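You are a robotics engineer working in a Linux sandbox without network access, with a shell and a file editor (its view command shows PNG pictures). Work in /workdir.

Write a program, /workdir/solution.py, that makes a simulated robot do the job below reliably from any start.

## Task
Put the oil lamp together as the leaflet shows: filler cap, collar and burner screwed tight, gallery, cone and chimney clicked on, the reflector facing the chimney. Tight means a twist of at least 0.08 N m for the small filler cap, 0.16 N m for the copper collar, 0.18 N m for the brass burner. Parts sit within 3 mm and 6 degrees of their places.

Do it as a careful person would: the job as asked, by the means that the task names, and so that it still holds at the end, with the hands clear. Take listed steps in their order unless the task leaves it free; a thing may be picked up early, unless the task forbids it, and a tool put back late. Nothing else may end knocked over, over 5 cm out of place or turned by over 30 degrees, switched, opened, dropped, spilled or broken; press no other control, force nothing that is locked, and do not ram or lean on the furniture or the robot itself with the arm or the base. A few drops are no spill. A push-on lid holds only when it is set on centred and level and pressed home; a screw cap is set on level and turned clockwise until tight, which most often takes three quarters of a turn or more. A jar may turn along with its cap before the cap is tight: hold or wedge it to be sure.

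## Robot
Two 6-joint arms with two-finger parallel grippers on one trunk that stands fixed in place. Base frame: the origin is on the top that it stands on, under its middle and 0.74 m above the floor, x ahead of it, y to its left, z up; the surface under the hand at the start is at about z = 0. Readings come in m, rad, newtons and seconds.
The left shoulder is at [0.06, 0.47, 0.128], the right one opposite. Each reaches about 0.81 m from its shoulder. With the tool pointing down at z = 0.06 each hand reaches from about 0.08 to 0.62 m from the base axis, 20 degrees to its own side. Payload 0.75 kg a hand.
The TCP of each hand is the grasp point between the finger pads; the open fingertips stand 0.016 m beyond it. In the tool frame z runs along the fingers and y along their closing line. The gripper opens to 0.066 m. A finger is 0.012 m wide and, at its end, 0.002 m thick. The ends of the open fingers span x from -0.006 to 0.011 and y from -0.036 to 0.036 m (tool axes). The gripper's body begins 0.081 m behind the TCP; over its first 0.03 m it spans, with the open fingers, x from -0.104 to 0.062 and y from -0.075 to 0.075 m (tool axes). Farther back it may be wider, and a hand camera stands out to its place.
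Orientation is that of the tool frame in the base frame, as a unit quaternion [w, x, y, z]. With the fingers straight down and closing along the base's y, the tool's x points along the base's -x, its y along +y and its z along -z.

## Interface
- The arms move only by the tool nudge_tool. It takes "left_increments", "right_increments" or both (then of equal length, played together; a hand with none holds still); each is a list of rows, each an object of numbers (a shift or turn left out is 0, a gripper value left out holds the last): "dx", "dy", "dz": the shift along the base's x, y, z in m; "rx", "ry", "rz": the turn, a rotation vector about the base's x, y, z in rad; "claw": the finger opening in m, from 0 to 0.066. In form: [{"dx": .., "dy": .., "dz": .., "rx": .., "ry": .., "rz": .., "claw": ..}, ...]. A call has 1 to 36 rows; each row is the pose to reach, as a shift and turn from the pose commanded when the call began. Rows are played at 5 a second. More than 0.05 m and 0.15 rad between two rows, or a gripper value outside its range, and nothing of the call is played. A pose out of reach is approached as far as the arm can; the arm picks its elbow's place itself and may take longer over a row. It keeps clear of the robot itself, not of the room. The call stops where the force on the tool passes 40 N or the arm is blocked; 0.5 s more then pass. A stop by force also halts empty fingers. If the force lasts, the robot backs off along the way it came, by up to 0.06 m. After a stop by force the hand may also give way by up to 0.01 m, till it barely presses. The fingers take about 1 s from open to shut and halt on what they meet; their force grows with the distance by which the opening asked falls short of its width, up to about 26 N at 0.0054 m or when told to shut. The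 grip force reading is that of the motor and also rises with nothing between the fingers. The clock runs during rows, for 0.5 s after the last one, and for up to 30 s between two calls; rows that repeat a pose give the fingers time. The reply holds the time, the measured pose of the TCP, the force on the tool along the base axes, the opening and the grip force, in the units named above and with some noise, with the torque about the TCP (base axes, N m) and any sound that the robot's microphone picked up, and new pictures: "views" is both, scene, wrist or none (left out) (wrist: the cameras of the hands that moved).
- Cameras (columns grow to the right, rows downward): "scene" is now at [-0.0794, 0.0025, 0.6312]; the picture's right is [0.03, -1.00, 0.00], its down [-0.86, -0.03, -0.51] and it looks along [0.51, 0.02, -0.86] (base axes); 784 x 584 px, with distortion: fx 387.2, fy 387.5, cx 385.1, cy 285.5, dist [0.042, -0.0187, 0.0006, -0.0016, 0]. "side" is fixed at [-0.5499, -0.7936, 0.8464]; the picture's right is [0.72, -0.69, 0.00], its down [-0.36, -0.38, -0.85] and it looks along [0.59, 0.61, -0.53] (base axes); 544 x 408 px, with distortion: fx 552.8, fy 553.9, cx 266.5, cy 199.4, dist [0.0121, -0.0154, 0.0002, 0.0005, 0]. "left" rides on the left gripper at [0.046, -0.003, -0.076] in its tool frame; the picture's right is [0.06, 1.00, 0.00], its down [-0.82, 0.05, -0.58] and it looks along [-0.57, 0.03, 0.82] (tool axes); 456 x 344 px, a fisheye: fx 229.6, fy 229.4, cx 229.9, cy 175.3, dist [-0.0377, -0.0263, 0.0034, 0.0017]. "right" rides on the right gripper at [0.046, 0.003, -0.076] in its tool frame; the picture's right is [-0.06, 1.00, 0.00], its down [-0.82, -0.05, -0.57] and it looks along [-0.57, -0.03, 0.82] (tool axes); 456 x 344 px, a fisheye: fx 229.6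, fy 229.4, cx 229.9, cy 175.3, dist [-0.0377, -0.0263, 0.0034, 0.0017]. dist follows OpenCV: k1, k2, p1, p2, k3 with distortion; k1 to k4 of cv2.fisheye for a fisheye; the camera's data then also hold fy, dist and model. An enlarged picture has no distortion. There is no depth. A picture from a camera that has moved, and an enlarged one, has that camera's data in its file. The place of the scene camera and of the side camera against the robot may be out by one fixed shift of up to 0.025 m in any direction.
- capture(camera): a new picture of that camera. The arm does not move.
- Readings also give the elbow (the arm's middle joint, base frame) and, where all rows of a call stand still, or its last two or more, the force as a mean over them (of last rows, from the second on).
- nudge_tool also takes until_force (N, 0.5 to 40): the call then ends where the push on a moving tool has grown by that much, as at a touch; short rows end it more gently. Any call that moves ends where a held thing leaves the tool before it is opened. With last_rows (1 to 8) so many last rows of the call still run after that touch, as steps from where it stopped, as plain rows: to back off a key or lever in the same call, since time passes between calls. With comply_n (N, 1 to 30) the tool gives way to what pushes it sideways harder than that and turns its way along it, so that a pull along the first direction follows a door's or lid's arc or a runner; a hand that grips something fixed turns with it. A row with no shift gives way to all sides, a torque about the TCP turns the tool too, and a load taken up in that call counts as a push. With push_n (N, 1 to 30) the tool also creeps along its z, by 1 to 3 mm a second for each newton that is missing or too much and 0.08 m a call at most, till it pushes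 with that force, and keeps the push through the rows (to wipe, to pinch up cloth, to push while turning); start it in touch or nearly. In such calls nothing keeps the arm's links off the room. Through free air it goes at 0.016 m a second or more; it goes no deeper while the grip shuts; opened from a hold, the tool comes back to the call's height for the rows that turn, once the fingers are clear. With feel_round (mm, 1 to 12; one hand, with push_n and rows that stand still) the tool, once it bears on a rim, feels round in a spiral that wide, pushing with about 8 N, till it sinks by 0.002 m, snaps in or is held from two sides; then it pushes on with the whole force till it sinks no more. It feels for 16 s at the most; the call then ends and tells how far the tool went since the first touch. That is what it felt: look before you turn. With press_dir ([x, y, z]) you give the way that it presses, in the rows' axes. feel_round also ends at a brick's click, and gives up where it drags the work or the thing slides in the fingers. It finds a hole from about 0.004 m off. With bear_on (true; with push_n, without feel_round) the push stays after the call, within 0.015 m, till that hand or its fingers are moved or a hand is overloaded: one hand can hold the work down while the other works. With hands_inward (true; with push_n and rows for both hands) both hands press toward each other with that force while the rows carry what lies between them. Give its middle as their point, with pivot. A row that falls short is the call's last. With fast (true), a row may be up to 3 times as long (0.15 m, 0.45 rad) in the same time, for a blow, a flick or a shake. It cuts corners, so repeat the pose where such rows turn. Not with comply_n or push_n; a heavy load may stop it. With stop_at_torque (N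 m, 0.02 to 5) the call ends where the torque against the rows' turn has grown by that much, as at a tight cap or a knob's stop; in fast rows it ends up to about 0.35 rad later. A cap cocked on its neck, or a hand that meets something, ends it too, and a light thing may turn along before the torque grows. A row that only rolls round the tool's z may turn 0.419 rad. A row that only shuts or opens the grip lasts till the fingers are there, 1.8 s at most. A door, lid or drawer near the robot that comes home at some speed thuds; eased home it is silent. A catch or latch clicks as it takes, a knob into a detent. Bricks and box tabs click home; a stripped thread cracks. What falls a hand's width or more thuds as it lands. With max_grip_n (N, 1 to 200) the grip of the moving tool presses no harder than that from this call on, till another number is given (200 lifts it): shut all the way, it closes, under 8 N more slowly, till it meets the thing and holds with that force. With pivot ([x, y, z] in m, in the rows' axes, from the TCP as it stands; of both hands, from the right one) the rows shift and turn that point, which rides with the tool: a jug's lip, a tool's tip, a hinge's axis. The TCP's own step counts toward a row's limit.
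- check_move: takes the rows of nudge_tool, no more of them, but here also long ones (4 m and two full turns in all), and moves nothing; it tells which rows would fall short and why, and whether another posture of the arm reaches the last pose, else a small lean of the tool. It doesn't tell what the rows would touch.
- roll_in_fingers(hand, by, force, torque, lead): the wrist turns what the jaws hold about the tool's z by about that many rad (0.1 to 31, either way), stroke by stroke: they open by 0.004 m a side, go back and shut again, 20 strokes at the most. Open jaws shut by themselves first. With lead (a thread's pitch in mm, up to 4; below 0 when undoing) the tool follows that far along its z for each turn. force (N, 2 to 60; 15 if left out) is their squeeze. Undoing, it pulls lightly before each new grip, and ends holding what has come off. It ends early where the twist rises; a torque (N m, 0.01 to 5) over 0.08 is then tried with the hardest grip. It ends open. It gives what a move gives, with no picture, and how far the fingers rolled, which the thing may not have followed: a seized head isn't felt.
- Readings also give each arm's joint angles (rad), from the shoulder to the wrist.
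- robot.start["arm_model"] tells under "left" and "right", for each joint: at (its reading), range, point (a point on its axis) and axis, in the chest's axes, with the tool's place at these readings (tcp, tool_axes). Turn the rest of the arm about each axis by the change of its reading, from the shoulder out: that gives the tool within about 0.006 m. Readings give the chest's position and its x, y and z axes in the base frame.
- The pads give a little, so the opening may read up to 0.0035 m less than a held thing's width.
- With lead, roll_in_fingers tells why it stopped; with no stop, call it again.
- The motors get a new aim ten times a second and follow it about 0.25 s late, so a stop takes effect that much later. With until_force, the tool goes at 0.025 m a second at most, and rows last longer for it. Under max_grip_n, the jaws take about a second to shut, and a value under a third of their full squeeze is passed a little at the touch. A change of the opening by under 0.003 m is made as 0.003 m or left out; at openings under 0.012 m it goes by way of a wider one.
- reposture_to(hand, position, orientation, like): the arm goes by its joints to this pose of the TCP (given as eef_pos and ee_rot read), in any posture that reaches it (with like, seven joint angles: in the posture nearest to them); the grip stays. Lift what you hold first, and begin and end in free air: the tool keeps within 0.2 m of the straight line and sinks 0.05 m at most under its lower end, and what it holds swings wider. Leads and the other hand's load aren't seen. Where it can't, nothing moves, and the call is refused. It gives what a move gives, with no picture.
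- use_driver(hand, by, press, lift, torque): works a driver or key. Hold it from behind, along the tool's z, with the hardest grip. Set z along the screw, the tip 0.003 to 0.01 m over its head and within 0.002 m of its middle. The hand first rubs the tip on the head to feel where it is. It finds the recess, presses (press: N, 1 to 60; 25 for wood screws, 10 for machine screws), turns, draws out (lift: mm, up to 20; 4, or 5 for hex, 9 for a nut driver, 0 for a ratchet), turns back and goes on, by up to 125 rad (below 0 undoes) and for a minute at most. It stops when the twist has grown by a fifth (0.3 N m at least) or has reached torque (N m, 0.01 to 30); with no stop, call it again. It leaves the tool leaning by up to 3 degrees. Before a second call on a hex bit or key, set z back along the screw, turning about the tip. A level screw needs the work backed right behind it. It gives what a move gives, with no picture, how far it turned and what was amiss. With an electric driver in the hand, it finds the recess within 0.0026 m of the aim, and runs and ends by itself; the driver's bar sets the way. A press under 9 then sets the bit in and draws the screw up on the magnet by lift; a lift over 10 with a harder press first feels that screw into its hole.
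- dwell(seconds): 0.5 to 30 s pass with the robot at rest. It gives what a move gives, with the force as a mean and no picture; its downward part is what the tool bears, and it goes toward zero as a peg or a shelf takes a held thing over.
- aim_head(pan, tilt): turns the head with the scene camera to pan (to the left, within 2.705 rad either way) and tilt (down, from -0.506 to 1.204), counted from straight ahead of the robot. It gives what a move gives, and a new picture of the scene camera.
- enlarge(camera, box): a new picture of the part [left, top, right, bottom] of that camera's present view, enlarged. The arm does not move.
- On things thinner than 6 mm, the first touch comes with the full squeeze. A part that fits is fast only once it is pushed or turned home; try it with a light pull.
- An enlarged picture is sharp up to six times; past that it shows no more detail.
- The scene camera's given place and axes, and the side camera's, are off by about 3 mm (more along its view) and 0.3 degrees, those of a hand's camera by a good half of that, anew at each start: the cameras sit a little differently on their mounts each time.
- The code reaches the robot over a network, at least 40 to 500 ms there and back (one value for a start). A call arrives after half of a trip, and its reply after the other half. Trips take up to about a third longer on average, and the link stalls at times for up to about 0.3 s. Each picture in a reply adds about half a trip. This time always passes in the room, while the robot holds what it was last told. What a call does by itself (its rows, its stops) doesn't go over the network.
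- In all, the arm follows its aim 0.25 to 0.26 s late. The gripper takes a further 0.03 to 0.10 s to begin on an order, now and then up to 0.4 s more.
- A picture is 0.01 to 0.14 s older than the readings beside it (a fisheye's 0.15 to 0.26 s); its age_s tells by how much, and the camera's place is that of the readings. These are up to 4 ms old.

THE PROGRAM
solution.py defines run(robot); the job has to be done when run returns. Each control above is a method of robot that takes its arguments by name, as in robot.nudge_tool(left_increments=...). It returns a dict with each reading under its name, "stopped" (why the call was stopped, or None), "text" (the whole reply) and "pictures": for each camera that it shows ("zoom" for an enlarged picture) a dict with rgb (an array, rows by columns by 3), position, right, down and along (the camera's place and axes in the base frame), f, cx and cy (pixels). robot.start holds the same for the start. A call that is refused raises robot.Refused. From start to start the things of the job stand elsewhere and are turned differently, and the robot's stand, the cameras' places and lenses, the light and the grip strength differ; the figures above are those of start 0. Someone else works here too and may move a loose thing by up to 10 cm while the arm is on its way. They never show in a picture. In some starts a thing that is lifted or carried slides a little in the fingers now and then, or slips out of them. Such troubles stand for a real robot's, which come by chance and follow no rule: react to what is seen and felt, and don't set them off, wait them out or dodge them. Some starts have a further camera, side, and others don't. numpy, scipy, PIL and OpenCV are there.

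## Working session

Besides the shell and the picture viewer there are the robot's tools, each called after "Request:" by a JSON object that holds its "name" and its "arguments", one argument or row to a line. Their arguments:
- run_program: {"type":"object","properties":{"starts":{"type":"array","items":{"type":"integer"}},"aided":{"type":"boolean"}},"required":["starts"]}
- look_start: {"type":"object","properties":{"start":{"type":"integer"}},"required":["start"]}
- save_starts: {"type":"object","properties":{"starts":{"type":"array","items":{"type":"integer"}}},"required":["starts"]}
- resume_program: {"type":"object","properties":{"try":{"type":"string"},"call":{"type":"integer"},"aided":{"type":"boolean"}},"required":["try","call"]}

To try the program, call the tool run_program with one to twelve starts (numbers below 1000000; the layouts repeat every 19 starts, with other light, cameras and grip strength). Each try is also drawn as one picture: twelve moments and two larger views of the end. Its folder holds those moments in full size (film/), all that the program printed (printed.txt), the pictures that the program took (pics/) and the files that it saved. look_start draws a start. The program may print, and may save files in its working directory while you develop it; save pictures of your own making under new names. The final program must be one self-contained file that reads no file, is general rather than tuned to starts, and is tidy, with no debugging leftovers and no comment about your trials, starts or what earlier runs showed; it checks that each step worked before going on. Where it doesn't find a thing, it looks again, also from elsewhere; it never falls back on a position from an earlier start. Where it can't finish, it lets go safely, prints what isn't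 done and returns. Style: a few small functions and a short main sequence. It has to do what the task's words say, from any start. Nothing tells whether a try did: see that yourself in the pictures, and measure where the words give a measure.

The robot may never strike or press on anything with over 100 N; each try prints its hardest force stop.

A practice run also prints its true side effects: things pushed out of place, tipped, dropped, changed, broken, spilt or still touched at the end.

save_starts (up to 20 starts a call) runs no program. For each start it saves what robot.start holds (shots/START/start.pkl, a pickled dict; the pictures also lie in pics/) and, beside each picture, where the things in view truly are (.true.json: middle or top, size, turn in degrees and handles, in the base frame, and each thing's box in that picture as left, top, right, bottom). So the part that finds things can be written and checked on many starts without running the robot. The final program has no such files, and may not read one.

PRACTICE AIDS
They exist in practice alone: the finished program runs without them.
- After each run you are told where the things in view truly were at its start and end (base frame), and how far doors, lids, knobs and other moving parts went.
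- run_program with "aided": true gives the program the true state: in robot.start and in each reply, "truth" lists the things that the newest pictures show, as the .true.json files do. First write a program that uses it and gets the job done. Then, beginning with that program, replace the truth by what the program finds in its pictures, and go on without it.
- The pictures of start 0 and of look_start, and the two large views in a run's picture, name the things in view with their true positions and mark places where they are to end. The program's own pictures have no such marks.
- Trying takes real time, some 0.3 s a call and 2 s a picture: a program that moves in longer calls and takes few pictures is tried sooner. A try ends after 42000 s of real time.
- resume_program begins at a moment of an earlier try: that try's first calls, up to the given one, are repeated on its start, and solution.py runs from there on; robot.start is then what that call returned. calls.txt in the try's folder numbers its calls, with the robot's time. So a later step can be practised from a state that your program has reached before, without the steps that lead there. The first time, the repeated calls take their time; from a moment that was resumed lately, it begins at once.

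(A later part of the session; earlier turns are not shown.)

```bash
cd /workdir && cat src/80_work.py
```

```text
# ---------------------------------------------------------------- handling

SEEN_FROM_HAND = np.array([0.01, 0.01, 0.003, 0.012, 0.012, 0.08])
LAMP_FROM_HAND = np.array([0.005, 0.005, 0.004, 0.012, 0.012, 0.05])
WEIGHT_DROOP = 0.009
ALONG_PADS = np.array([1, 0, 1, 0, 1, 0])
IN_OTHER_HAND = np.array([0.006, 0.006, 0.006, 0.04, 0.04, 0.04])
IN_SOCKET = np.array([0.001, 0.001, 0.001, 0.03, 0.03, 0.02])
IN_FINGERS = np.array([0.003, 0.003, 0.003, 0.08, 0.08, 0.08])


def locate(room, eyes, arm, name, guess, reach, turns=(0,)):
    """Where a thing is, as this hand's camera sees it. turns are degrees about its own axis that are worth trying."""
    model, others, in_air = room.model(name), room.screens(name), room.holder_of(name) is not None
    doubt = IN_OTHER_HAND if in_air else SEEN_FROM_HAND * (3 if name in SLANTED else 1)
    picture = eyes.close_up(arm, apply(guess, [0, 0, model.ball[0][2]]), model.ball[1] + size(model.ball[0][:2]) + reach)
    if name in room.in_holder:
        both = model.joined(MODELS["holder"], inv(IN_HOLDER[name]))
        guess = best_fit(both, picture, [guess], reach, SEEN_FROM_HAND, room.things(name, "holder", "leaflet")).frame
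        doubt, reach = IN_SOCKET, 0.001
    fit = best_fit(model, picture, [guess @ turn(z=degrees * DEG) for degrees in turns], reach, doubt, others, level=not in_air)
    note("locate", name, fit.match, change(fit.frame, guess) * [1e3, 1e3, 1e3, 57, 57, 57])
    keep("locate", [picture], [(model, fit.frame)], others)
    if fit.match < 0.45:
        raise Trouble(f"the {name} is not where it was")
    return fit.frame


def take(room, eyes, arm, name, grasp):
    """Come up to a thing, looking again on the way, and shut the fingers on it."""
    frame = room.frame_of(name)
    room.move(arm, frame @ grasp @ BACK_OFF, claw=spare_opening(name))
    for back, reach, turns in ((0.03, 0.015, range(-60, 61, 4) if name == "burner" else [0]), (0.018, 0.006, [0])):
        frame = locate(room, eyes, arm, name, frame, reach, turns)
        tool = frame @ grasp
        arm.settle(tool @ shift(z=-back), (0, 0, Finger.TIP), tool[:3, 2], 1.2 * MM)
    arm.advance(tool, tool[:3, 2], 0.005)
    short = apply(inv(arm.tool), tool[:3, 3])[2]
    if short > 0.008:
        raise Trouble(f"the fingers do not get round the {name}")
    if short > 0.002 and -arm.force @ tool[:3, 2] < 10:
        arm.advance(tool @ shift(z=short), tool[:3, 2])
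    note("at grasp", change(tool, arm.tool)[:3] * 1000, arm.force)
    arm.grip(0)
    note("grip", name, arm.opening)
    if not -6.5 < arm.opening / MM - PARTS[name].width < 2 and not (name == "reflector" and grasp[2, 3] > 0.12):
        raise Trouble(f"the fingers did not shut on the {name}")
    arm.load = name, changed(np.eye(4), change(inv(arm.tool) @ tool, np.eye(4)) * ALONG_PADS) @ inv(grasp)
    room.places.pop(name, None)


def hand_over(room, eyes, giver):
    """Pass the held part to the other hand, which is returned."""
    (name, held), taker = giver.load, room.other(giver)
    way = way_to_hand_over(room, giver, name, inv(held))
    if not way:
        put_back(room, giver)
        raise Trouble(f"no hand can bring the {name} to the lamp")
    room.move(giver, way[0] @ inv(held))
    check_hold(room, eyes, giver)
    take(room, eyes, taker, name, way[1])
    giver.load = None
    giver.grip(giver.opening + 0.016)
    giver.back_off()
    room.park(giver)
    return taker


def let_go(room, arm):
    """Open the fingers and draw them back."""
    arm.press(3)
    name, held = arm.load
    frame = arm.tool @ held
    arm.grip(arm.opening + 0.016)
    room.places[name] = standing(*frame[:2, 3], heading(frame), frame[2, 3]) if lean(frame) < 0.3 else frame
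    arm.load = None
    arm.back_off()


def put_down(room, arm, frame):
    tool = frame @ inv(arm.load[1])
    room.move(arm, shift(z=0.05) @ tool)
    arm.settle(shift(z=0.04) @ tool, within=1.5 * MM)
    arm.advance(tool)
    let_go(room, arm)


def put_back(room, arm):
    """Set the held part down where it came from, or else in a free place."""
    name, grasp, frame = arm.load[0], inv(arm.load[1]), room.came_from
    if rate(room, arm, [frame @ grasp], name, ()) is None:
        frame = next(spots_for(room, arm, name, grasp, [np.eye(4)]), frame)
    put_down(room, arm, frame)


def place_fount(room, eyes):
    """Move the fount, just clear of the table and of what lies in its way, to where both hands can work on it."""
    goal, height = work_place(room)
    here = room.places["fount"]
    note("fount to", goal[:2, 3], heading(goal) / DEG, "from", here[:2, 3], heading(here) / DEG, height)
    if size(change(goal, here)[:2]) < 0.012 and abs(change(goal, here)[5]) < 10 * DEG:
        return
    for _, arm, grasp in ways_to_pick(room, "fount"):
        way = [changed(here, change(goal, here) * k) @ grasp for k in np.linspace(0, 1, 8)]
        if rate(room, arm, way + [way[-1] @ BACK_OFF], "fount", ()) is not None:
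            take(room, eyes, arm, "fount", grasp)
            arm.lift(height + WEIGHT_DROOP)
            show(arm, "lifted")
            arm.glide(shift(z=height + WEIGHT_DROOP) @ goal @ inv(arm.load[1]), 0.006)
            show(arm, "slid")
            arm.advance(shift(z=-0.002) @ goal @ inv(arm.load[1]))
            show(arm, "down")
            let_go(room, arm)
            return
    raise Trouble("no hand can move the fount")


def fit_in_fingers(arm, pictures, others):
    """Fit the held part, which may have slid or swung between the pads."""
    name, held = arm.load
    model, guess = MODELS[name], arm.tool @ held
    fits = [Fit(model, pictures, guess, IN_FINGERS, others)]
    if fits[0].match < 0.7:
        swung = [arm.tool @ turn(y=degrees * DEG) @ held for degrees in range(-40, 41, 4)]
        fits += [Fit(model, pictures, guess, 3 * IN_FINGERS, others, start)
                 for picture in (pictures[0], pictures[-1]) for start in picture.best_turns(model, swung, 0.015, others, False)[:3]]
    return max(fits, key=lambda fit: fit.support)


def check_hold(room, eyes, arm):
    """See with the hand's own camera how the part lies in its fingers."""
    name = arm.load[0]
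    middle, radius = MODELS[name].ball
    picture = eyes.close_up(arm, apply(room.frame_of(name), middle), radius + 0.015)
    fit = fit_in_fingers(arm, [picture], [])
    note("HOLD", fit.match, change(inv(arm.tool) @ fit.frame, arm.load[1]) * [1e3, 1e3, 1e3, 57, 57, 57]); keep("hold", [picture], [(MODELS[name], fit.frame)], [])
    if fit.match > 0.45:
        arm.load = name, inv(arm.tool) @ fit.frame


def post_lookouts(room, eyes, arm):
    """Choose two views of the work. That of the holding hand is one of them, unless its load hides the lamp."""
    name, lamp = arm.load[0], room.places["fount"]
    shown = eyes.develop(arm, arm.lens).lines(room.lamp, lamp, [(MODELS[name], room.frame_of(name))])[0]
    own = [(arm, None)] if len(shown) > 120 and name not in ("chimney", "reflector") else []
    room.lookouts = own + lookouts(room, room.other(arm), (lamp @ PARTS[name].at(PARTS[name].top))[:3, 3], 2 - len(own))


def watch(room, eyes, arm):
    """Measure the held part against the lamp, in two views."""
    name, held = arm.load
    model, part, lamp = MODELS[name], arm.tool @ held, room.places["fount"]
    others, pictures = [(model, part)] + room.screens("fount"), []
    for viewer, q in sorted(room.lookouts, key=lambda view: 0 if view[1] is None else size(view[0].q - view[1])):
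        if q is not None and size(viewer.q - q) > 0.1:
            viewer.travel(room.route(viewer, q))
        foot = apply(lamp, [0, 0, 0.04])
        views = [eyes.close_up(viewer, (foot + part[:3, 3]) / 2, 0.075)]
        if name in SLANTED:
            views.append(eyes.close_up(viewer, apply(part, model.ball[0]), model.ball[1]))
        start = views[0].slide(room.lamp, lamp, 0.012, others, level=viewer is arm)[0]
        fit = Fit(room.lamp, views[:1], lamp, LAMP_FROM_HAND, others, start)
        note("  lamp", viewer.name, fit.match, change(fit.frame, lamp) * [1e3, 1e3, 1e3, 57, 57, 57])
        if fit.match < 0.5:
            keep("watch", views, [(model, part), (room.lamp, fit.frame)], [])
            raise Trouble("the lamp is not where it was")
        lamp = fit.frame if viewer is arm else lamp
        pictures += [eyes.develop(viewer, view.data, lamp @ inv(fit.frame)) for view in views]
    fit = fit_in_fingers(arm, pictures, [(room.lamp, lamp), (fingers(arm.opening), arm.tool)])
    note("  part", fit.match, "moved", change(inv(arm.tool) @ fit.frame, held) * [1e3, 1e3, 1e3, 57, 57, 57], "on lamp",
         change(inv(lamp @ PARTS[name].over) @ fit.frame, np.eye(4))[:3] * 1e3, lean(inv(lamp) @ fit.frame) / DEG)
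    keep("watch", pictures, [(model, fit.frame), (room.lamp, lamp)], [])
    if fit.match < 0.4:
        raise Trouble(f"the {name} is not in the fingers as it was")
    arm.load = name, inv(arm.tool) @ fit.frame
    room.places["fount"] = lamp


def on_lamp(room, arm):
    """The held part's frame, counted from the lamp's foot under its place."""
    name, held = arm.load
    return inv(room.places["fount"] @ PARTS[name].over) @ arm.tool @ held


def held_at(room, arm, height):
    """The frame in which the held part should be at this height over its place."""
    name = arm.load[0]
    return room.places["fount"] @ PARTS[name].at(height) @ turn(z=0 if name == "reflector" else heading(on_lamp(room, arm)))


def height_on_lamp(room, arm):
    return on_lamp(room, arm)[2, 3] / MM


def line_up(room, eyes, arm, height, within):
    """Hold the part upright over its place, and correct till the cameras show it there."""
    shank = shift(z=PARTS[arm.load[0]].shank * MM)
    for _ in range(3):
        arm.settle(held_at(room, arm, height) @ inv(arm.load[1]), (arm.load[1] @ shank)[:3, 3], within=0.7 * within)
        watch(room, eyes, arm)
        miss = change(arm.tool @ arm.load[1] @ shank, held_at(room, arm, height) @ shank)
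        if size(miss[:2]) < within and size(miss[3:5]) < 1.5 * DEG:
            return


def lower(room, arm, height):
    """Lower the part in short steps, till it is at this height or something stops it."""
    start, axes, shank = height_on_lamp(room, arm), arm.tool[:3, :3], PARTS[arm.load[0]].shank * MM * UP
    for goal in np.linspace(start, height, int((start - height - 2) / 13) + 2)[1:] if start > height + 2 else ():
        arm.advance(pose(apply(held_at(room, arm, goal), shank) - axes @ apply(arm.load[1], shank), axes))
        note("   lower", goal, on_lamp(room, arm)[:3, 3] * 1000, arm.force)
        if height_on_lamp(room, arm) > goal + 4:
            return


def insert(room, eyes, arm):
    """Line the part up over the lamp and again just over its narrow place, and lower it. Returns whether it went in."""
    part = PARTS[arm.load[0]]
    for _ in range(3):
        if not part.gate - 4 < height_on_lamp(room, arm) < part.gate + 3:
            line_up(room, eyes, arm, part.top + 9, 1.5 * MM)
            lower(room, arm, part.gate + 9)
        if height_on_lamp(room, arm) < part.gate + 15:
            line_up(room, eyes, arm, part.gate + 4, 0.8 * MM)
            lower(room, arm, part.rest - 3)
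            watch(room, eyes, arm)
        if height_on_lamp(room, arm) < min(part.rest + 4, part.gate - 2.5):
            return True
    return False


def raise_off_lamp(room, arm):
    frame = on_lamp(room, arm)
    if size(frame[:2, 3]) < 0.03:
        arm.lift(max(PARTS[arm.load[0]].top * MM + HOVER - frame[2, 3], 0.01))


def grasp_for_stroke(room, arm, name):
    """The upright grasp that leaves the wrist the longest clockwise turn."""
    frame = room.places[name]
    upright = [(grasp, inverse(arm.side, frame @ grasp)) for grasp in grasps(name, frame) if grasp[2, 2] < -0.999]
    return max(((grasp, q) for grasp, q in upright if q is not None), key=lambda way: arm.side * way[1][5])[0]


def turned_back(room, eyes, arm, name):
    """Whether the part lags behind the turn that the fingers made, which shows on the burner's knob."""
    left_at = room.places[name]
    room.places[name] = locate(room, eyes, arm, name, left_at, 0.008, range(-12, 100, 4) if name == "burner" else [0])
    return wrap(heading(room.places[name]) - heading(left_at)) > 8 * DEG


def is_seated(room, eyes, arm, name):
    lamp = locate(room, eyes, arm, "fount", room.places["fount"], 0.015, range(-30, 11, 4))
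    note("SEAT", name, (inv(lamp) @ room.places[name])[2, 3] / MM - PARTS[name].seat)
    return (inv(lamp) @ room.places[name])[2, 3] / MM < PARTS[name].seat + 3


def screw_tight(room, eyes, arm, name):
    """Run the part down its thread, then twist it slowly, bearing on it so that the fount stays put."""
    last_turns = []
    for _ in range(12):
        take(room, eyes, arm, name, grasp_for_stroke(room, arm, name))
        if last_turns:
            arm.press(last_turns.pop(0))
            show(arm, "pressed")
            tight = not arm.twist(0.7, 0.03, stop_at_torque=1.5 * PARTS[name].twist + 0.03)
        else:
            arm.press(4)
            tight = False
            if not arm.twist(arm.wrist_room(1), 0.14, stop_at_torque=0.06):
                last_turns = [8, 14, 20]
        show(arm, "twisted")
        let_go(room, arm)
        arm.restate()
        tr(room.robot, name, "fount")
        lags = (tight or name == "burner") and turned_back(room, eyes, arm, name)
        if tight:
            if not lags and is_seated(room, eyes, arm, name):
                return
            last_turns = []
    raise Trouble(f"the {name} does not get tight")


def pressing_pose(room, arm, name):
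    """The tool's axes for pressing on the part: upright, or leaning as little as its reach allows."""
    tips = apply(room.places[name], [0, 0, PARTS[name].push[1] * MM])
    above = 2 * MODELS[name].ball[0][2] - PARTS[name].push[1] * MM + 0.02
    ways = []
    for spin, slant in product(np.arange(0, 360, 15) * DEG, np.array([0, -10, 10, -20, 20, -30, 30]) * DEG):
        tool = pose(tips) @ turn(z=spin) @ turn(y=np.pi + slant) @ shift(z=-Finger.TIP)
        rating = rate(room, arm, [tool, shift(z=above) @ tool], name, ("fount",))
        if rating is not None:
            ways.append((rating - 0.8 * abs(slant), tool, above))
    if not ways:
        raise Trouble(f"the {arm.name} hand cannot press on the {name}")
    return max(ways, key=lambda way: way[0])[1:]


def push_home(room, eyes, arm, name):
    """Set the fingertips on the part and press harder and harder till it clicks."""
    opening, height = PARTS[name].push
    tool, above = pressing_pose(room, arm, name)
    note("press slant", 180 - lean(tool) / DEG)
    room.move(arm, shift(z=above) @ tool, claw=opening * MM)
    for rise in (above - 0.005, 0.013):
        room.places[name] = locate(room, eyes, arm, name, room.places[name], 0.008)
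        tool = pose(apply(room.places[name], [0, 0, height * MM]), tool[:3, :3]) @ shift(z=-Finger.TIP)
        arm.settle(shift(z=rise) @ tool, (0, 0, Finger.TIP))
    arm.advance(shift(z=-0.003) @ tool); show(arm, "touch")
    for newtons in (10, 15, 20, 24, 28, 31, 33, 33):
        if not room.clicked:
            arm.press(newtons); show(arm, newtons)
    arm.press(3)
    arm.grip(arm.opening + 0.008)
    arm.lift(above)
    if not room.clicked:
        raise Trouble(f"the {name} does not click")
```

```bash
cd /workdir && cat src/90_main.py exp/e20.py exp/note.py exp/log.py
```

```text
# ---------------------------------------------------------------- the steps

def look_around(room, eyes, name):
    """Search for a thing with the hands' cameras. Returns whether it was found."""
    for (x, y), arm in product(((0.36, 0.1), (0.1, 0.16), (0.34, 0.42)), room.arms):
        with suppress(Trouble):
            for q in varied_views(room, arm, np.array([x, y * arm.side, 0]), 2):
                arm.travel(room.route(arm, q))
                if not eyes.search([name], arm):
                    room.park()
                    return True
        room.park()
    return False


def look_closer(room, eyes, name):
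    """Make sure, from several sides, which way round a small part has fallen."""
    model, others = MODELS[name], room.things(name, "leaflet")
    middle = apply(room.places[name], model.ball[0])
    arm, sightings, frames = room.nearer(middle), [], []
    for q in varied_views(room, arm, middle, 4):
        arm.travel(room.route(arm, q))
        if seen := eyes.examine(arm, name, standing(*middle[:2])):
            sightings.append(seen[1])
            centred = pose(-apply(seen[0].frame, model.ball[0]) * [1, 1, 0]) @ seen[0].frame
            frames += [standing(*middle[:2], yaw) @ centred for yaw in (0, np.pi)]
    room.park(arm)
    if frames:
        room.places[name] = max(frames, key=lambda frame: sum(
            best_fit(model, picture, [frame], 0.018, SEEN_FROM_HAND, others).support for picture in sightings))


def find_on_lamp(room, eyes, name):
    frame = eyes.confirm(None, name, room.places["fount"] @ PARTS[name].at(PARTS[name].seat))
    if frame is not None:
        room.places[name], room.set_on = frame, name
    return frame is not None


def survey(room, eyes, part):
    """With the hands out of the way, find everything that is neither held nor fast. The fount and this part have to show."""
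    room.park()
    room.places.pop(room.set_on, None)
    missing = eyes.search([name for name in LOOKS if name not in (room.set_on, *room.mounted) and not room.holder_of(name)])
    note("missing", missing)
    if "fount" in missing and not look_around(room, eyes, "fount"):
        raise Trouble("the fount is not to be seen")
    if room.set_on == part and not find_on_lamp(room, eyes, part):
        room.set_on = None
        missing.append(part)
    if part in missing and part != "fount":
        room.upset.add(part)
        if eyes.search([part]) and not find_on_lamp(room, eyes, part) and not look_around(room, eyes, part):
            raise Trouble(f"the {part} is not to be seen")


def lift_out(room, eyes, arm, name, grasp):
    room.came_from = room.places[name]
    take(room, eyes, arm, name, grasp)
    height = lift_for(room, name)
    room.in_holder.discard(name)
    arm.lift(height)


def pick_up(room, eyes, name):
    """Lift the part, if need be after laying it elsewhere. Returns the arm that holds it."""
    for _ in range(2):
        if name not in room.places:
            survey(room, eyes, name)
        if name not in SLANTED and lean(room.places[name]) > 0.6:
            with suppress(Trouble):
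                look_closer(room, eyes, name)
        if planned := plan(room, name):
            arm, grasp = planned
            note("PICK", name, arm.name, slant_of(grasp) / DEG)
            lift_out(room, eyes, arm, name, grasp)
            return arm
        arm, grasp, frame = way_to_move(room, name)
        note("MOVE", name, frame[:3, 3])
        lift_out(room, eyes, arm, name, grasp)
        put_down(room, arm, frame)
        survey(room, eyes, name)
    raise Trouble(f"no hand can take the {name}")


def put_on(room, eyes, arm):
    """Set the held part on the lamp, with the other hand watching. Where it sticks, try it turned a little."""
    name = arm.load[0]
    check_hold(room, eyes, arm)
    if not way_to_put(room, arm, name, inv(arm.load[1])):
        arm = hand_over(room, eyes, arm)
    part, watcher = PARTS[name], room.other(arm)
    watcher.grip(OPEN)
    arm.clicked = watcher.clicked = False
    for first_spin in (0, 8, 15, 4, 12):
        if way := way_to_put(room, arm, name, inv(arm.load[1]), first_spin):
            room.move(arm, room.places["fount"] @ part.at(part.top + HOVER / MM) @ turn(z=way[1]) @ inv(arm.load[1]))
            post_lookouts(room, eyes, arm)
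            watch(room, eyes, arm)
            if insert(room, eyes, arm):
                room.set_on = name
                return let_go(room, arm)
            raise_off_lamp(room, arm)
            room.park(watcher)
    raise Trouble(f"the {name} does not go in")


def fasten(room, eyes, name):
    part = PARTS[name]
    arm = room.nearer(room.places[name][:3, 3])
    room.park(room.other(arm))
    if part.twist:
        screw_tight(room, eyes, arm, name)
    elif part.push and not room.clicked:
        push_home(room, eyes, arm, name)


def fit_part(room, eyes, name):
    """One try at a step of the leaflet, from wherever the last try left off."""
    if room.set_on != name:
        put_on(room, eyes, room.holder_of(name) or pick_up(room, eyes, name))
        tr(room.robot, name, "fount")
    fasten(room, eyes, name)
    survey(room, eyes, name)
    if room.set_on != name:
        raise Trouble(f"the {name} is not on the lamp")
    frame = inv(room.places["fount"]) @ room.places[name]
    room.mounted[name] = PARTS[name].at(PARTS[name].seat) @ turn(z=heading(frame))
    room.lamp, room.set_on = room.lamp.joined(MODELS[name], room.mounted[name]), None
    del room.places[name]


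def withdraw(room, arm):
    """After trouble, get the hand clear of what it was working at."""
    arm.restate()
    if arm.load and arm.load[0] in (room.set_on, "fount"):
        let_go(room, arm)
    elif arm.load:
        raise_off_lamp(room, arm)
    elif (back := inverse(arm.side, arm.tool @ BACK_OFF, 0.02)) is not None:
        here, there = room.clearance(arm, [arm.q, back])
        if here < 0.03 and there >= min(here, 0.01):
            arm.grip(max(arm.opening + 0.016, 0.03))
            arm.back_off()


def keep_trying(room, eyes, step, name, tries=6):
    for attempt in range(tries):
        try:
            if attempt:
                room.upset.add(name)
                for arm in room.arms:
                    withdraw(room, arm)
                survey(room, eyes, name)
            return step(room, eyes, name)
        except (Trouble, room.robot.Refused) as trouble:
            print(f"{name}: {trouble}")
            note("TROUBLE", name, trouble)
    raise Trouble(f"the step with the {name} failed {tries} times")


def set_out(room, eyes, name):
    place_fount(room, eyes)
    survey(room, eyes, name)


def give_up(room):
    """Set down what a hand still holds, and take the hands away."""
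    for arm in sorted(room.arms, key=lambda arm: arm.load is not None):
        with suppress(Trouble, room.robot.Refused):
            withdraw(room, arm)
            if arm.load:
                put_back(room, arm)
            room.park(arm)


def run(robot):
    room = Room(robot)
    eyes = Eyes(room)
    try:
        keep_trying(room, eyes, calibrate, "fount")
        keep_trying(room, eyes, set_out, "fount")
        for name in ORDER:
            keep_trying(room, eyes, fit_part, name)
        print("The lamp is put together.")
    except Trouble as trouble:
        give_up(room)
        print(f"Stopped: {trouble}. Not done: {', '.join(name for name in ORDER if name not in room.mounted)}.")
_keep_trying=keep_trying; _run=run
def keep_trying(room,eyes,step,name,tries=4):
    _keep_trying(room,eyes,step,name,tries); tr(room.robot,name,'fount'); ckpt(room,eyes,'calib' if step is calibrate else name)
def run(robot):
    robot=Log(robot)
    if not CKPT: return _run(robot)
    room,eyes,more=restore(robot)
    for a in room.arms: a.take(robot.start) if a.name+'_force' in robot.start else None
    survey(room,eyes,'fount')
    try:
        for name in ORDER:
            if name not in room.mounted:
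                if 'before' in globals(): before(room,eyes,name)
                keep_trying(room,eyes,fit_part,name)
        print('DONE')
    except Trouble as t: give_up(room); print('GAVE UP',t)


_notes=open('notes.txt','w'); _robot=[None]; _kept=[0]
def note(*a): print(f'#{_robot[0].n}' if _robot[0] else '',*[round(float(x),4) if isinstance(x,(float,np.floating)) else x for x in a],file=_notes,flush=True)
def keep(tag,pictures,items,others):
    ims=[]
    for p in pictures:
        im=np.ascontiguousarray(p.data['rgb']).copy(); im[p.free==0]=im[p.free==0]*.75+np.array([50,0,0]); k=520/im.shape[0]
        im=cv2.resize(im,None,fx=k,fy=k,interpolation=cv2.INTER_CUBIC)
        for j,((m,f),col) in enumerate(zip(items,[(0,255,0),(0,255,255),(255,255,0)])):
            for x,y in (p.project(apply(f,p.lines(m,f,list(others)+items[:j]+items[j+1:])[0]))+.5)*k-.5: cv2.circle(im,(int(round(x*8)),int(round(y*8))),6,col,-1,cv2.LINE_AA,3)
        ims.append(im[:520])
    cv2.imwrite(f'k{_robot[0].n:03d}_{tag}.jpg',np.hstack(ims)[...,::-1])


import pickle, base64, time
np.set_printoptions(precision=2,suppress=True,linewidth=200)
CKPT=None
class Log:
    def __init__(s,robot):
        s.r=robot; s.start=robot.start; s.Refused=robot.Refused; s.n=0; s.T={}; _robot[0]=s
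        s.f=open('log_00.pkl','wb'); s.k=0; s.save('start',{},robot.start)
    def save(s,name,kw,rep):
        d=dict(rep); s.last=rep
        if 'truth' in rep:
            s.T.update({t['name'].split()[-1]:t for t in rep['truth'] if not(t['name']=='leaflet' and abs(t['centre'][1])>.5)})
        d['pictures']={c:{k:(v if k!='rgb' else cv2.imencode('.png',v)[1]) for k,v in p.items()} for c,p in rep.get('pictures',{}).items()}
        if s.f.tell()>3e7: s.k+=1; s.f=open(f'log_{s.k:02d}.pkl','wb')
        pickle.dump((s.n,name,kw,d),s.f); s.f.flush()
        if name=='nudge_tool':
            ex={k:v for k,v in rep.items() if not k.startswith(('left_','right_','chest','head')) and k not in('text','truth','pictures','time_s') and v is not None and 'joints allow' not in k and k!='stops so far'}
            if ex: note('!!',str({k:v for k,v in ex.items() if not k.startswith('stopped in')})[:120])
    def __getattr__(s,name):
        fn=getattr(s.r,name)
        def call(**kw):
            s.n+=1
            rep=fn(**kw); s.save(name,kw,rep); return rep
        return call
def show(A,t=''):
    r=A.reply; n=A.name
    note(t,'p',A.tool[:3,3]*1000,'F',A.force,'M',A.moment,'op',A.opening,'q6 %.3f'%A.read[5])
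def tr(robot,*names):
    if not robot.T: return
    for n in names: t=robot.T[n]; note('   T',n,t['centre'],t['yaw'],t['tilt'],{k:v for k,v in t.items() if k not in('name','centre','yaw','tilt','size','foot_top_z')} or '')
def small(d): return dict(d,rgb=d['rgb'].shape)
def big(d): return dict(d,rgb=np.zeros(d['rgb'],np.uint8))
def ckpt(room,eyes,tag,**more):
    st=dict(n=_robot[0].n,more=more,room={k:v for k,v in vars(room).items() if k not in("robot","arms","lamp","lookouts")},eyes=dict(head=small(eyes.head),head_frame=eyes.head_frame),
      arms=[{k:(small(v) if k=='lens' else v) for k,v in vars(a).items() if k not in('robot','reply')} for a in room.arms])
    pickle.dump(st,open(f'ck_{tag}.pkl','wb')); note('CKPT',tag)
def restore(robot):
    st=pickle.loads(base64.b64decode(CKPT)); robot.n=st['n']
    room=Room.__new__(Room); room.set_on=None; room.upset=set(); room.lookouts=[]; vars(room).update(st['room']); room.robot=robot; room.arms=[]
    for d in st['arms']:
        a=Arm.__new__(Arm); vars(a).update(d); a.robot=robot; a.lens=big(d['lens']); a.reply={}; a.clicked=getattr(a,'clicked',False); room.arms.append(a)
    room.lamp=MODELS['fount']
    for n,f in room.mounted.items(): f[2,3]=PARTS[n].seat*MM; room.lamp=room.lamp.joined(MODELS[n],f)
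    eyes=Eyes.__new__(Eyes); eyes.calibrated=True; eyes.room=room; eyes.robot=robot; eyes.head=big(st['eyes']['head']); eyes.head_frame=st['eyes']['head_frame']
    return room,eyes,st['more']
```

```bash
cd /workdir && cat src/10_geom.py src/20_arm.py src/50_room.py
```

```text
from contextlib import suppress
from dataclasses import dataclass, field
from functools import cached_property
from itertools import combinations, islice, product

import cv2
import numpy as np
from scipy.optimize import least_squares
from scipy.sparse.csgraph import dijkstra
from scipy.spatial.distance import cdist
from scipy.spatial.transform import Rotation

MM = 0.001
DEG = np.pi / 180
UP = np.array([0.0, 0.0, 1.0])


class Trouble(Exception):
    """A step did not come out as it should."""


# ---------------------------------------------------------------- poses

def pose(position=(0, 0, 0), rotation=np.eye(3)):
    out = np.eye(4)
    out[:3, :3], out[:3, 3] = rotation, position
    return out


def shift(x=0.0, y=0.0, z=0.0):
    return pose((x, y, z))


def turn(x=0.0, y=0.0, z=0.0):
    return pose(rotation=cv2.Rodrigues(np.array([x, y, z], float))[0])


def inv(frame):
    return pose(-frame[:3, :3].T @ frame[:3, 3], frame[:3, :3].T)


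def apply(frame, points):
    return np.asarray(points) @ frame[:3, :3].T + frame[:3, 3]


def change(new, old):
    """The shift and rotation vector, along the base axes, from one pose to another."""
    return np.r_[new[:3, 3] - old[:3, 3], Rotation.from_matrix(new[:3, :3] @ old[:3, :3].T).as_rotvec()]


def changed(frame, step):
    return pose(frame[:3, 3] + step[:3], turn(*step[3:])[:3, :3] @ frame[:3, :3])


def size(vector):
    return float(np.linalg.norm(vector))


def sizes(vectors):
    return np.sqrt(np.einsum("...i,...i", vectors, vectors))


def wrap(angle):
    return (angle + np.pi) % (2 * np.pi) - np.pi


def heading(frame):
    return np.arctan2(frame[1, 0], frame[0, 0])


def lean(frame):
    return np.arccos(np.clip(frame[2, 2], -1, 1))


def standing(x, y, yaw=0.0, z=0.0):
    return shift(x, y, z) @ turn(z=yaw)


# ---------------------------------------------------------------- kinematics

UPPER_ARM, FOREARM, HAND_LENGTH, ELBOW_SET = 0.306, 0.3, 0.1998, 0.1959
JOINT_LOW = np.array([-3.054, -1.815, 0.035, -3.054, -1.832, -3.054])
JOINT_HIGH = np.array([3.054, 1.221, 3.106, 3.054, 2.199, 3.054])


def shoulder(side):
    """side is 1 for the left arm and -1 for the right one."""
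    return np.array([0.06, 0.47 * side, 0.128])


def links(side, q):
    """The frames of the upper arm, the forearm and the tool."""
    upper = pose(shoulder(side)) @ turn(z=-side * q[0]) @ turn(y=q[1] + ELBOW_SET)
    fore = upper @ shift(z=UPPER_ARM) @ turn(y=q[2] - ELBOW_SET)
    wrist = fore @ shift(z=FOREARM) @ turn(z=-side * q[3]) @ turn(y=q[4])
    return upper, fore, wrist @ turn(z=-side * q[5]) @ shift(z=HAND_LENGTH)


def forward(side, q):
    return links(side, q)[2]


def jacobian(side, q, point=(0, 0, 0)):
    here = forward(side, q) @ pose(point)
    return np.stack([change(forward(side, q + d) @ pose(point), here) for d in np.eye(6) * 1e-4], 1) / 1e-4


def inverse(side, tool, margin=0.1):
    """The joint angles of a tool pose, elbow up, or None where a joint would be too near its end."""
    to_wrist = tool[:3, 3] - HAND_LENGTH * tool[:3, 2] - shoulder(side)
    span = size(to_wrist)
    if not 0.1 < span < UPPER_ARM + FOREARM - 0.1 * margin:
        return None
    azimuth = np.arctan2(to_wrist[1], to_wrist[0])
    pitch = np.arccos(to_wrist[2] / span)
    upper = pitch - np.arccos((UPPER_ARM ** 2 + span ** 2 - FOREARM ** 2) / (2 * UPPER_ARM * span))
    fore = pitch + np.arccos((FOREARM ** 2 + span ** 2 - UPPER_ARM ** 2) / (2 * FOREARM * span))
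    m = (turn(z=azimuth) @ turn(y=fore)).T @ tool
    q = np.array([-side * azimuth, upper - ELBOW_SET, fore - upper + ELBOW_SET, -side * np.arctan2(m[1, 2], m[0, 2]),
                  lean(m), -side * np.arctan2(m[2, 1], -m[2, 0])])
    inside = (q > JOINT_LOW + margin).all() and (q < JOINT_HIGH - margin).all()
    return q if inside and q[4] > 3 * margin else None


def gravity_load(side, q):
    """The torque of the arm's own weight on each joint, roughly."""
    upper, fore, tool = links(side, q)
    wrist = apply(tool, [0, 0, -HAND_LENGTH])
    weights = [(apply(upper, [0, 0, 0.15]), 8.0), (apply(fore, [0, 0, 0.15]), 9.0), (apply(tool, [0, 0, -0.11]), 8.5)]
    bend = np.cross(fore[:3, 2], tool[:3, 2])
    joints = [(upper[:3, 3], upper[:3, 1], 0), (fore[:3, 3], upper[:3, 1], 1),
              (wrist, -side * fore[:3, 2], 2), (wrist, bend / (size(bend) + 1e-9), 2)]
    load = [sum(np.cross(at - origin, -weight * UP) @ axis for at, weight in weights[first:])
            for origin, axis, first in joints]
    return np.r_[0.0, load, 0.0]


# ---------------------------------------------------------------- the arms

OPEN = 0.066
BACK_OFF = shift(z=-0.05)
SAG = np.array([0, 2.3, 2.3, 12, 5, 0]) * 1e-3           # rad of droop for each N m of load
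DEAD_BAND = np.array([2.7, 12, 7, 3, 2.7, 5]) * 1e-3     # rad that a joint trails its command by friction
RUN_UP = np.array([9, 36, 32, 9, 20, 12]) * 1e-3         # rad that surely take a joint through its friction
GIVE = np.array([12.5, 3.8, 3.7, 24, 13.5, 110]) * 1e-3  # rad that a joint yields to each N m


class Arm:
    """One arm. Its poses are true ones: the readings with the calibrated joint offsets added."""

    def __init__(self, robot, name):
        self.robot, self.name, self.side = robot, name, 1 if name == "left" else -1
        self.offsets = np.zeros(6)
        self.bias = np.zeros(6)          # what the commands have lately needed beyond the known droop
        self.way = np.zeros(6)           # the side from which each joint came at the last exact move
        self.clicked = False             # whether a click has been heard since this was last cleared
        self.take(robot.start)
        self.command = self.aim_for(self.q)
        self.lens = robot.start["pictures"][name]
        self.mount = inv(self.tool) @ camera_frame(self.lens)
        self.load = None                 # the name of the held thing and its frame in the tool's

    def take(self, reply):
        self.reply = reply
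        self.angles = list(reply[self.name + "_joint angles"])
        angles = np.delete(self.angles, 2)
        miss = np.r_[reply[self.name + "_eef_pos"] - forward(self.side, angles)[:3, 3], 0, 0, 0]
        rows = jacobian(self.side, angles)[:3]
        self.read = angles + rows.T @ np.linalg.solve(rows @ rows.T + 0.01 * np.eye(3), miss[:3])
        self.opening = reply[self.name + "_opening"]
        self.force = np.array(reply.get(self.name + "_mean force", reply[self.name + "_force"]))
        self.moment = np.array(reply[self.name + "_moment"])
        self.clicked |= any(sound in str(reply.get("heard")) for sound in ("snap", "click"))

    @property
    def q(self):
        return self.read + self.offsets

    @property
    def tool(self):
        return forward(self.side, self.q)

    def aim_for(self, q):
        """The command that takes the joints to q, friction aside."""
        return q - self.offsets - SAG * gravity_load(self.side, q) + self.bias

    def play(self, commands, claw=None, may_stop=False, **options):
        """Send joint commands as rows. Returns whether all of them were played."""
        commands, done = list(commands), True
        while commands and done:
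            batch, commands = commands[:36], commands[36:]
            start = forward(self.side, self.command)
            rows = [dict(zip(("dx", "dy", "dz", "rx", "ry", "rz"), change(forward(self.side, q), start).tolist()))
                    for q in batch]
            if claw is not None:
                rows = [dict(row, claw=float(claw)) for row in rows]
            self.take(self.robot.nudge_tool(**{self.name + "_increments": rows}, **options))
            self.command = batch[-1]
            done = self.reply["stopped"] is None and not any("out of reach" in key for key in self.reply)
        if not done:
            self.command = self.read.copy()
            if "left the tool" in str(self.reply["stopped"]):
                self.load, may_stop = None, False
            if not may_stop:
                raise Trouble(f"the {self.name} hand was stopped: {self.reply['stopped'] or 'out of reach'}")
        return done

    def restate(self):
        """Give the motors their command outright: at first, and after a stop, it is known only roughly."""
        tool = forward(self.side, self.command)
        self.take(self.robot.reposture_to(hand=self.name, position=tool[:3, 3].tolist(), like=self.angles,
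                                          orientation=np.roll(Rotation.from_matrix(tool[:3, :3]).as_quat(), 1).tolist()))

    def ramp(self, start, end, step):
        """Joint commands from start to end, with the tool going step metres a row at most."""
        count = 1
        while True:
            path = [start + (end - start) * k / count for k in range(count + 1)]
            tools = [forward(self.side, q) for q in path]
            moves = np.array([change(b, a) for a, b in zip(tools, tools[1:])])
            need = max(np.linalg.norm(moves[:, :3], axis=1).max() / step, np.linalg.norm(moves[:, 3:], axis=1).max() / 0.14)
            if need <= 1:
                return path[1:]
            count = max(count + 1, int(count * need))

    def joints_for(self, tool):
        q = inverse(self.side, tool, margin=0.02)
        if q is None:
            raise Trouble(f"the {self.name} arm does not reach a pose")
        return q

    def settle(self, tool, point=(0, 0, 0), onward=-UP, within=0.7 * MM):
        """Go exactly to a pose. Each joint comes in the way that it will go onward, so its friction stays the same."""
        q = self.joints_for(tool)
        rates = np.linalg.solve(jacobian(self.side, q), np.r_[onward, 0, 0, 0])
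        self.way = np.where(rates < -0.15, -1, 1)
        run_up = self.way * np.maximum(0.016 * np.abs(rates), RUN_UP)
        for gain in (0.8, 0.6, 0.5, 0.4):
            end = self.aim_for(q) + self.way * DEAD_BAND
            self.play(self.ramp(self.command, end - run_up, 0.008) + [end - k * run_up for k in (1, 0.8, 0.6, 0.45, 0.3, 0.15, 0, 0)])
            self.bias += gain * (q - self.q)
            miss = apply(tool, point) - apply(self.tool, point)
            note("   settle", miss * 1000)
            if size(miss - 0.7 * (miss @ onward) * onward) < within:
                return

    def advance(self, tool, onward=-UP, step=0.003):
        """Go along a straight line to a pose. What stops the hand meets a push of about a newton a millimetre."""
        length = change(tool, self.tool)[:3] @ onward
        path = [self.joints_for(pose(-left * onward) @ tool) for left in np.linspace(length, 0, int(abs(length) / step) + 2)]
        rates = (path[-1] - path[0]) / (abs(length) + 1e-6)
        self.way = np.where(np.abs(rates) > 0.15, np.sign(rates), self.way)
        commands = [self.aim_for(q) + self.way * DEAD_BAND for q in path[1:]]
        self.play(self.ramp(self.command, commands[0], 1.5 * step) + commands[1:] + commands[-1:])

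    def press(self, newtons):
        """Bear straight down on what the hand holds or touches, and ease every other push off it."""
        excess = np.r_[self.force - newtons * UP, self.moment]
        end = self.command + GIVE * (jacobian(self.side, self.q).T @ excess)
        self.play(self.ramp(self.command, end, 0.004) + [end] * 3)

    def wrist_room(self, way):
        """How far the wrist can still roll, clockwise (1) or back (-1)."""
        return JOINT_HIGH[5] - 0.12 + way * self.side * self.read[5]

    def twist(self, angle, step, **options):
        """Roll the wrist, clockwise as the hand looks. Returns whether it got there."""
        count, steps = int(abs(angle) / step) + 1, np.eye(6)[5] * -self.side * angle
        return self.play([self.command + steps * k / count for k in range(1, count + 1)], may_stop=True, **options)

    def lift(self, height):
        self.advance(shift(z=height) @ self.tool, UP, 0.005)

    def back_off(self):
        self.advance(self.tool @ BACK_OFF, -self.tool[:3, 2], 0.007)

    def glide(self, tool, step=0.02):
        """Go to a pose in a straight line."""
        start, way = self.tool, change(tool, self.tool)
        count = int(max(size(way[:3]) / 0.02, size(way[3:]) / 0.14)) + 1
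        self.travel([self.joints_for(changed(start, way * k / count)) for k in range(1, count + 1)], step)

    def travel(self, waypoints, step=0.04, **options):
        """Go through free air by way of these joint angles."""
        path, start = [], self.command
        for q in waypoints:
            end = self.aim_for(q)
            path, start = path + self.ramp(start, end, step), end
        self.play(path + [start], **options)

    def grip(self, width):
        self.play([self.command] * 2, claw=min(width, OPEN))


# ---------------------------------------------------------------- moving among the things

SAFE = 0.015


def facing_down(x, y, z, yaw):
    return standing(x, y, yaw, z) @ turn(y=np.pi)


class Room:
    """Where everything is believed to be, and ways through it for the arms."""

    def __init__(self, robot):
        self.robot = robot
        self.arms = [Arm(robot, "left"), Arm(robot, "right")]
        self.places = {}                 # frames of the things that stand or lie on their own
        self.mounted = {}                # frames, in the fount's, of the parts that are on the lamp
        self.lamp = MODELS["fount"]
        self.set_on = None               # the part that stands on the lamp, but is not yet known to be fast
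        self.in_holder = set(IN_HOLDER)
        self.upset = set()               # the parts that may lie otherwise than they were laid out
        self.came_from = np.eye(4)       # where the part that was lifted last lay
        self.lookouts = []               # (arm, posture or None) for each of the two views of a part that is being put on
        self.random = np.random.default_rng(0)

    @property
    def clicked(self):
        return any(arm.clicked for arm in self.arms)

    def model(self, name):
        return self.lamp if name == "fount" else MODELS[name]

    def other(self, arm):
        return self.arms[arm is self.arms[0]]

    def nearer(self, point):
        return min(self.arms, key=lambda arm: size(point - shoulder(arm.side)))

    def holder_of(self, name):
        return next((arm for arm in self.arms if arm.load and arm.load[0] == name), None)

    def frame_of(self, name):
        arm = self.holder_of(name)
        return arm.tool @ arm.load[1] if arm else self.places[name]

    def things(self, *without):
        return [(self.model(name), frame) for name, frame in self.places.items() if name not in without]

    def screens(self, name):
        """What may hide a thing from a hand's camera: the other things, and fingers that hold something."""
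        return self.things(name, "leaflet") + [(fingers(arm.opening), arm.tool) for arm in self.arms if arm.load]

    def robot_parts(self, arms):
        parts = [(MAST, np.eye(4))] + [(PLINTH, pose(shoulder(side) * [1, 1, 0])) for side in (1, -1)]
        for arm in arms:
            parts += zip((UPPER_LINK, FORE_LINK, WHOLE_HAND), links(arm.side, arm.q))
        return parts

    def clearance(self, arm, postures, without=(), opening=None, table=True):
        """The least gap, up to 0.04 m, round the arm in each posture: with its load, or empty and at this opening."""
        frames = np.array([links(arm.side, q) for q in postures])
        points = [hand(arm.opening if opening is None else opening).skin]
        if arm.load and opening is None:
            points.append(apply(arm.load[1], self.model(arm.load[0]).skin))
        spine = np.linspace([0, 0, 0], [0, 0, FOREARM], 11)
        tool, fore, upper = (np.einsum("kij,nj->kni", frames[:, link, :3, :3], skin) + frames[:, link, None, :3, 3]
                             for link, skin in ((2, np.concatenate(points)), (1, spine), (0, spine[5:])))
        gaps = [np.full(len(frames), 0.04), fore[..., 2].min(1) - 0.045]
        gaps.append(tool[..., 2].min(1) if table else tool[:, :len(PALM.skin), 2].min(1))
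        other = self.other(arm)
        carried = [(self.model(other.load[0]), other.tool @ other.load[1])] if other.load else []
        limbs = np.concatenate([fore, upper], 1)
        for model, frame in self.things(*without) + self.robot_parts([other]) + carried:
            gaps.append(model.distance(apply(inv(frame), tool)).min(1))
            if model is not PLINTH:
                gaps.append(model.distance(apply(inv(frame), limbs), 0.09).min(1) - 0.045)
        own = np.einsum("kji,knj->kni", frames[:, 0, :3, :3], tool - frames[:, 0, None, :3, 3])
        return np.min(gaps + [UPPER_LINK.distance(own).min(1)], 0)

    def way_is_free(self, arm, start, end, margins):
        """Whether the straight way between two postures keeps clear; margins are those of its two ends."""
        travel = np.abs(end - start) @ [0.55, 0.55, 0.45, 0.2, 0.22, 0.12]
        shares = np.linspace(0, 1, int(travel / 0.02) + 3)
        needed = np.minimum(SAFE, np.minimum(margins[0] + 0.06 * travel * shares, margins[1] + 0.06 * travel * (1 - shares)))
        postures = start + shares[:, None] * (end - start)
        return all((self.clearance(arm, postures[some]) >= needed[some]).all() for some in (slice(2, None, 5), slice(1, -1)))

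    def route(self, arm, goal):
        """Postures by way of which the arm gets to the goal posture."""
        ends = [arm.q, goal]
        margins = np.minimum(self.clearance(arm, ends) - 0.003, SAFE)
        if self.way_is_free(arm, *ends, margins):
            return [goal]
        nodes = list(ends)
        for q, rise in product(ends, (0.04, 0.09, 0.16, 0.24)):
            nodes.append(inverse(arm.side, shift(z=rise) @ forward(arm.side, q)))
        for _ in range(4):
            for share in self.random.uniform(0, 1, 14):
                q = ends[0] + share * (ends[1] - ends[0]) + self.random.normal(0, [0.25, 0.25, 0.25, 0.1, 0.2, 0.1])
                q[1] -= self.random.uniform(0, 0.6)
                nodes.append(np.clip(q, JOINT_LOW + [0.2, 0.8, 0.3, 0.2, 2.2, 0.1], JOINT_HIGH - 0.15))
            nodes = ends + [q for q in nodes[2:] if q is not None and self.clearance(arm, [q])[0] > SAFE]
            way = self.shortest_way(arm, nodes, np.r_[margins, [SAFE] * (len(nodes) - 2)])
            if way:
                return way
        raise Trouble(f"there is no free way for the {arm.name} arm")

    def shortest_way(self, arm, nodes, margins):
        tools = np.array([forward(arm.side, q)[:3, 3] for q in nodes])
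        lengths, checked = cdist(tools, tools) + 0.1 * cdist(nodes, nodes) + 0.03, set()
        for _ in range(60):
            before = dijkstra(lengths, indices=0, return_predecessors=True)[1]
            if before[1] < 0:
                return None
            chain = [1]
            while chain[0]:
                chain.insert(0, before[chain[0]])
            for a, b in zip(chain, chain[1:]):
                if (a, b) not in checked and not self.way_is_free(arm, nodes[a], nodes[b], margins[[a, b]]):
                    lengths[a, b] = lengths[b, a] = 0
                    break
                checked.add((a, b))
            else:
                return [nodes[k] for k in chain[1:]]
        return None

    def move(self, arm, tool, claw=None):
        arm.travel(self.route(arm, arm.joints_for(tool)), claw=claw)

    def park(self, *arms):
        """Take the hands out of the work and out of the head camera's view."""
        for arm in arms or self.arms:
            home = facing_down(0.26, 0.52 * arm.side, 0.29, 0.25 * arm.side)
            if size(change(arm.tool, home)) > 0.08:
                self.move(arm, home)
                arm.restate()
```

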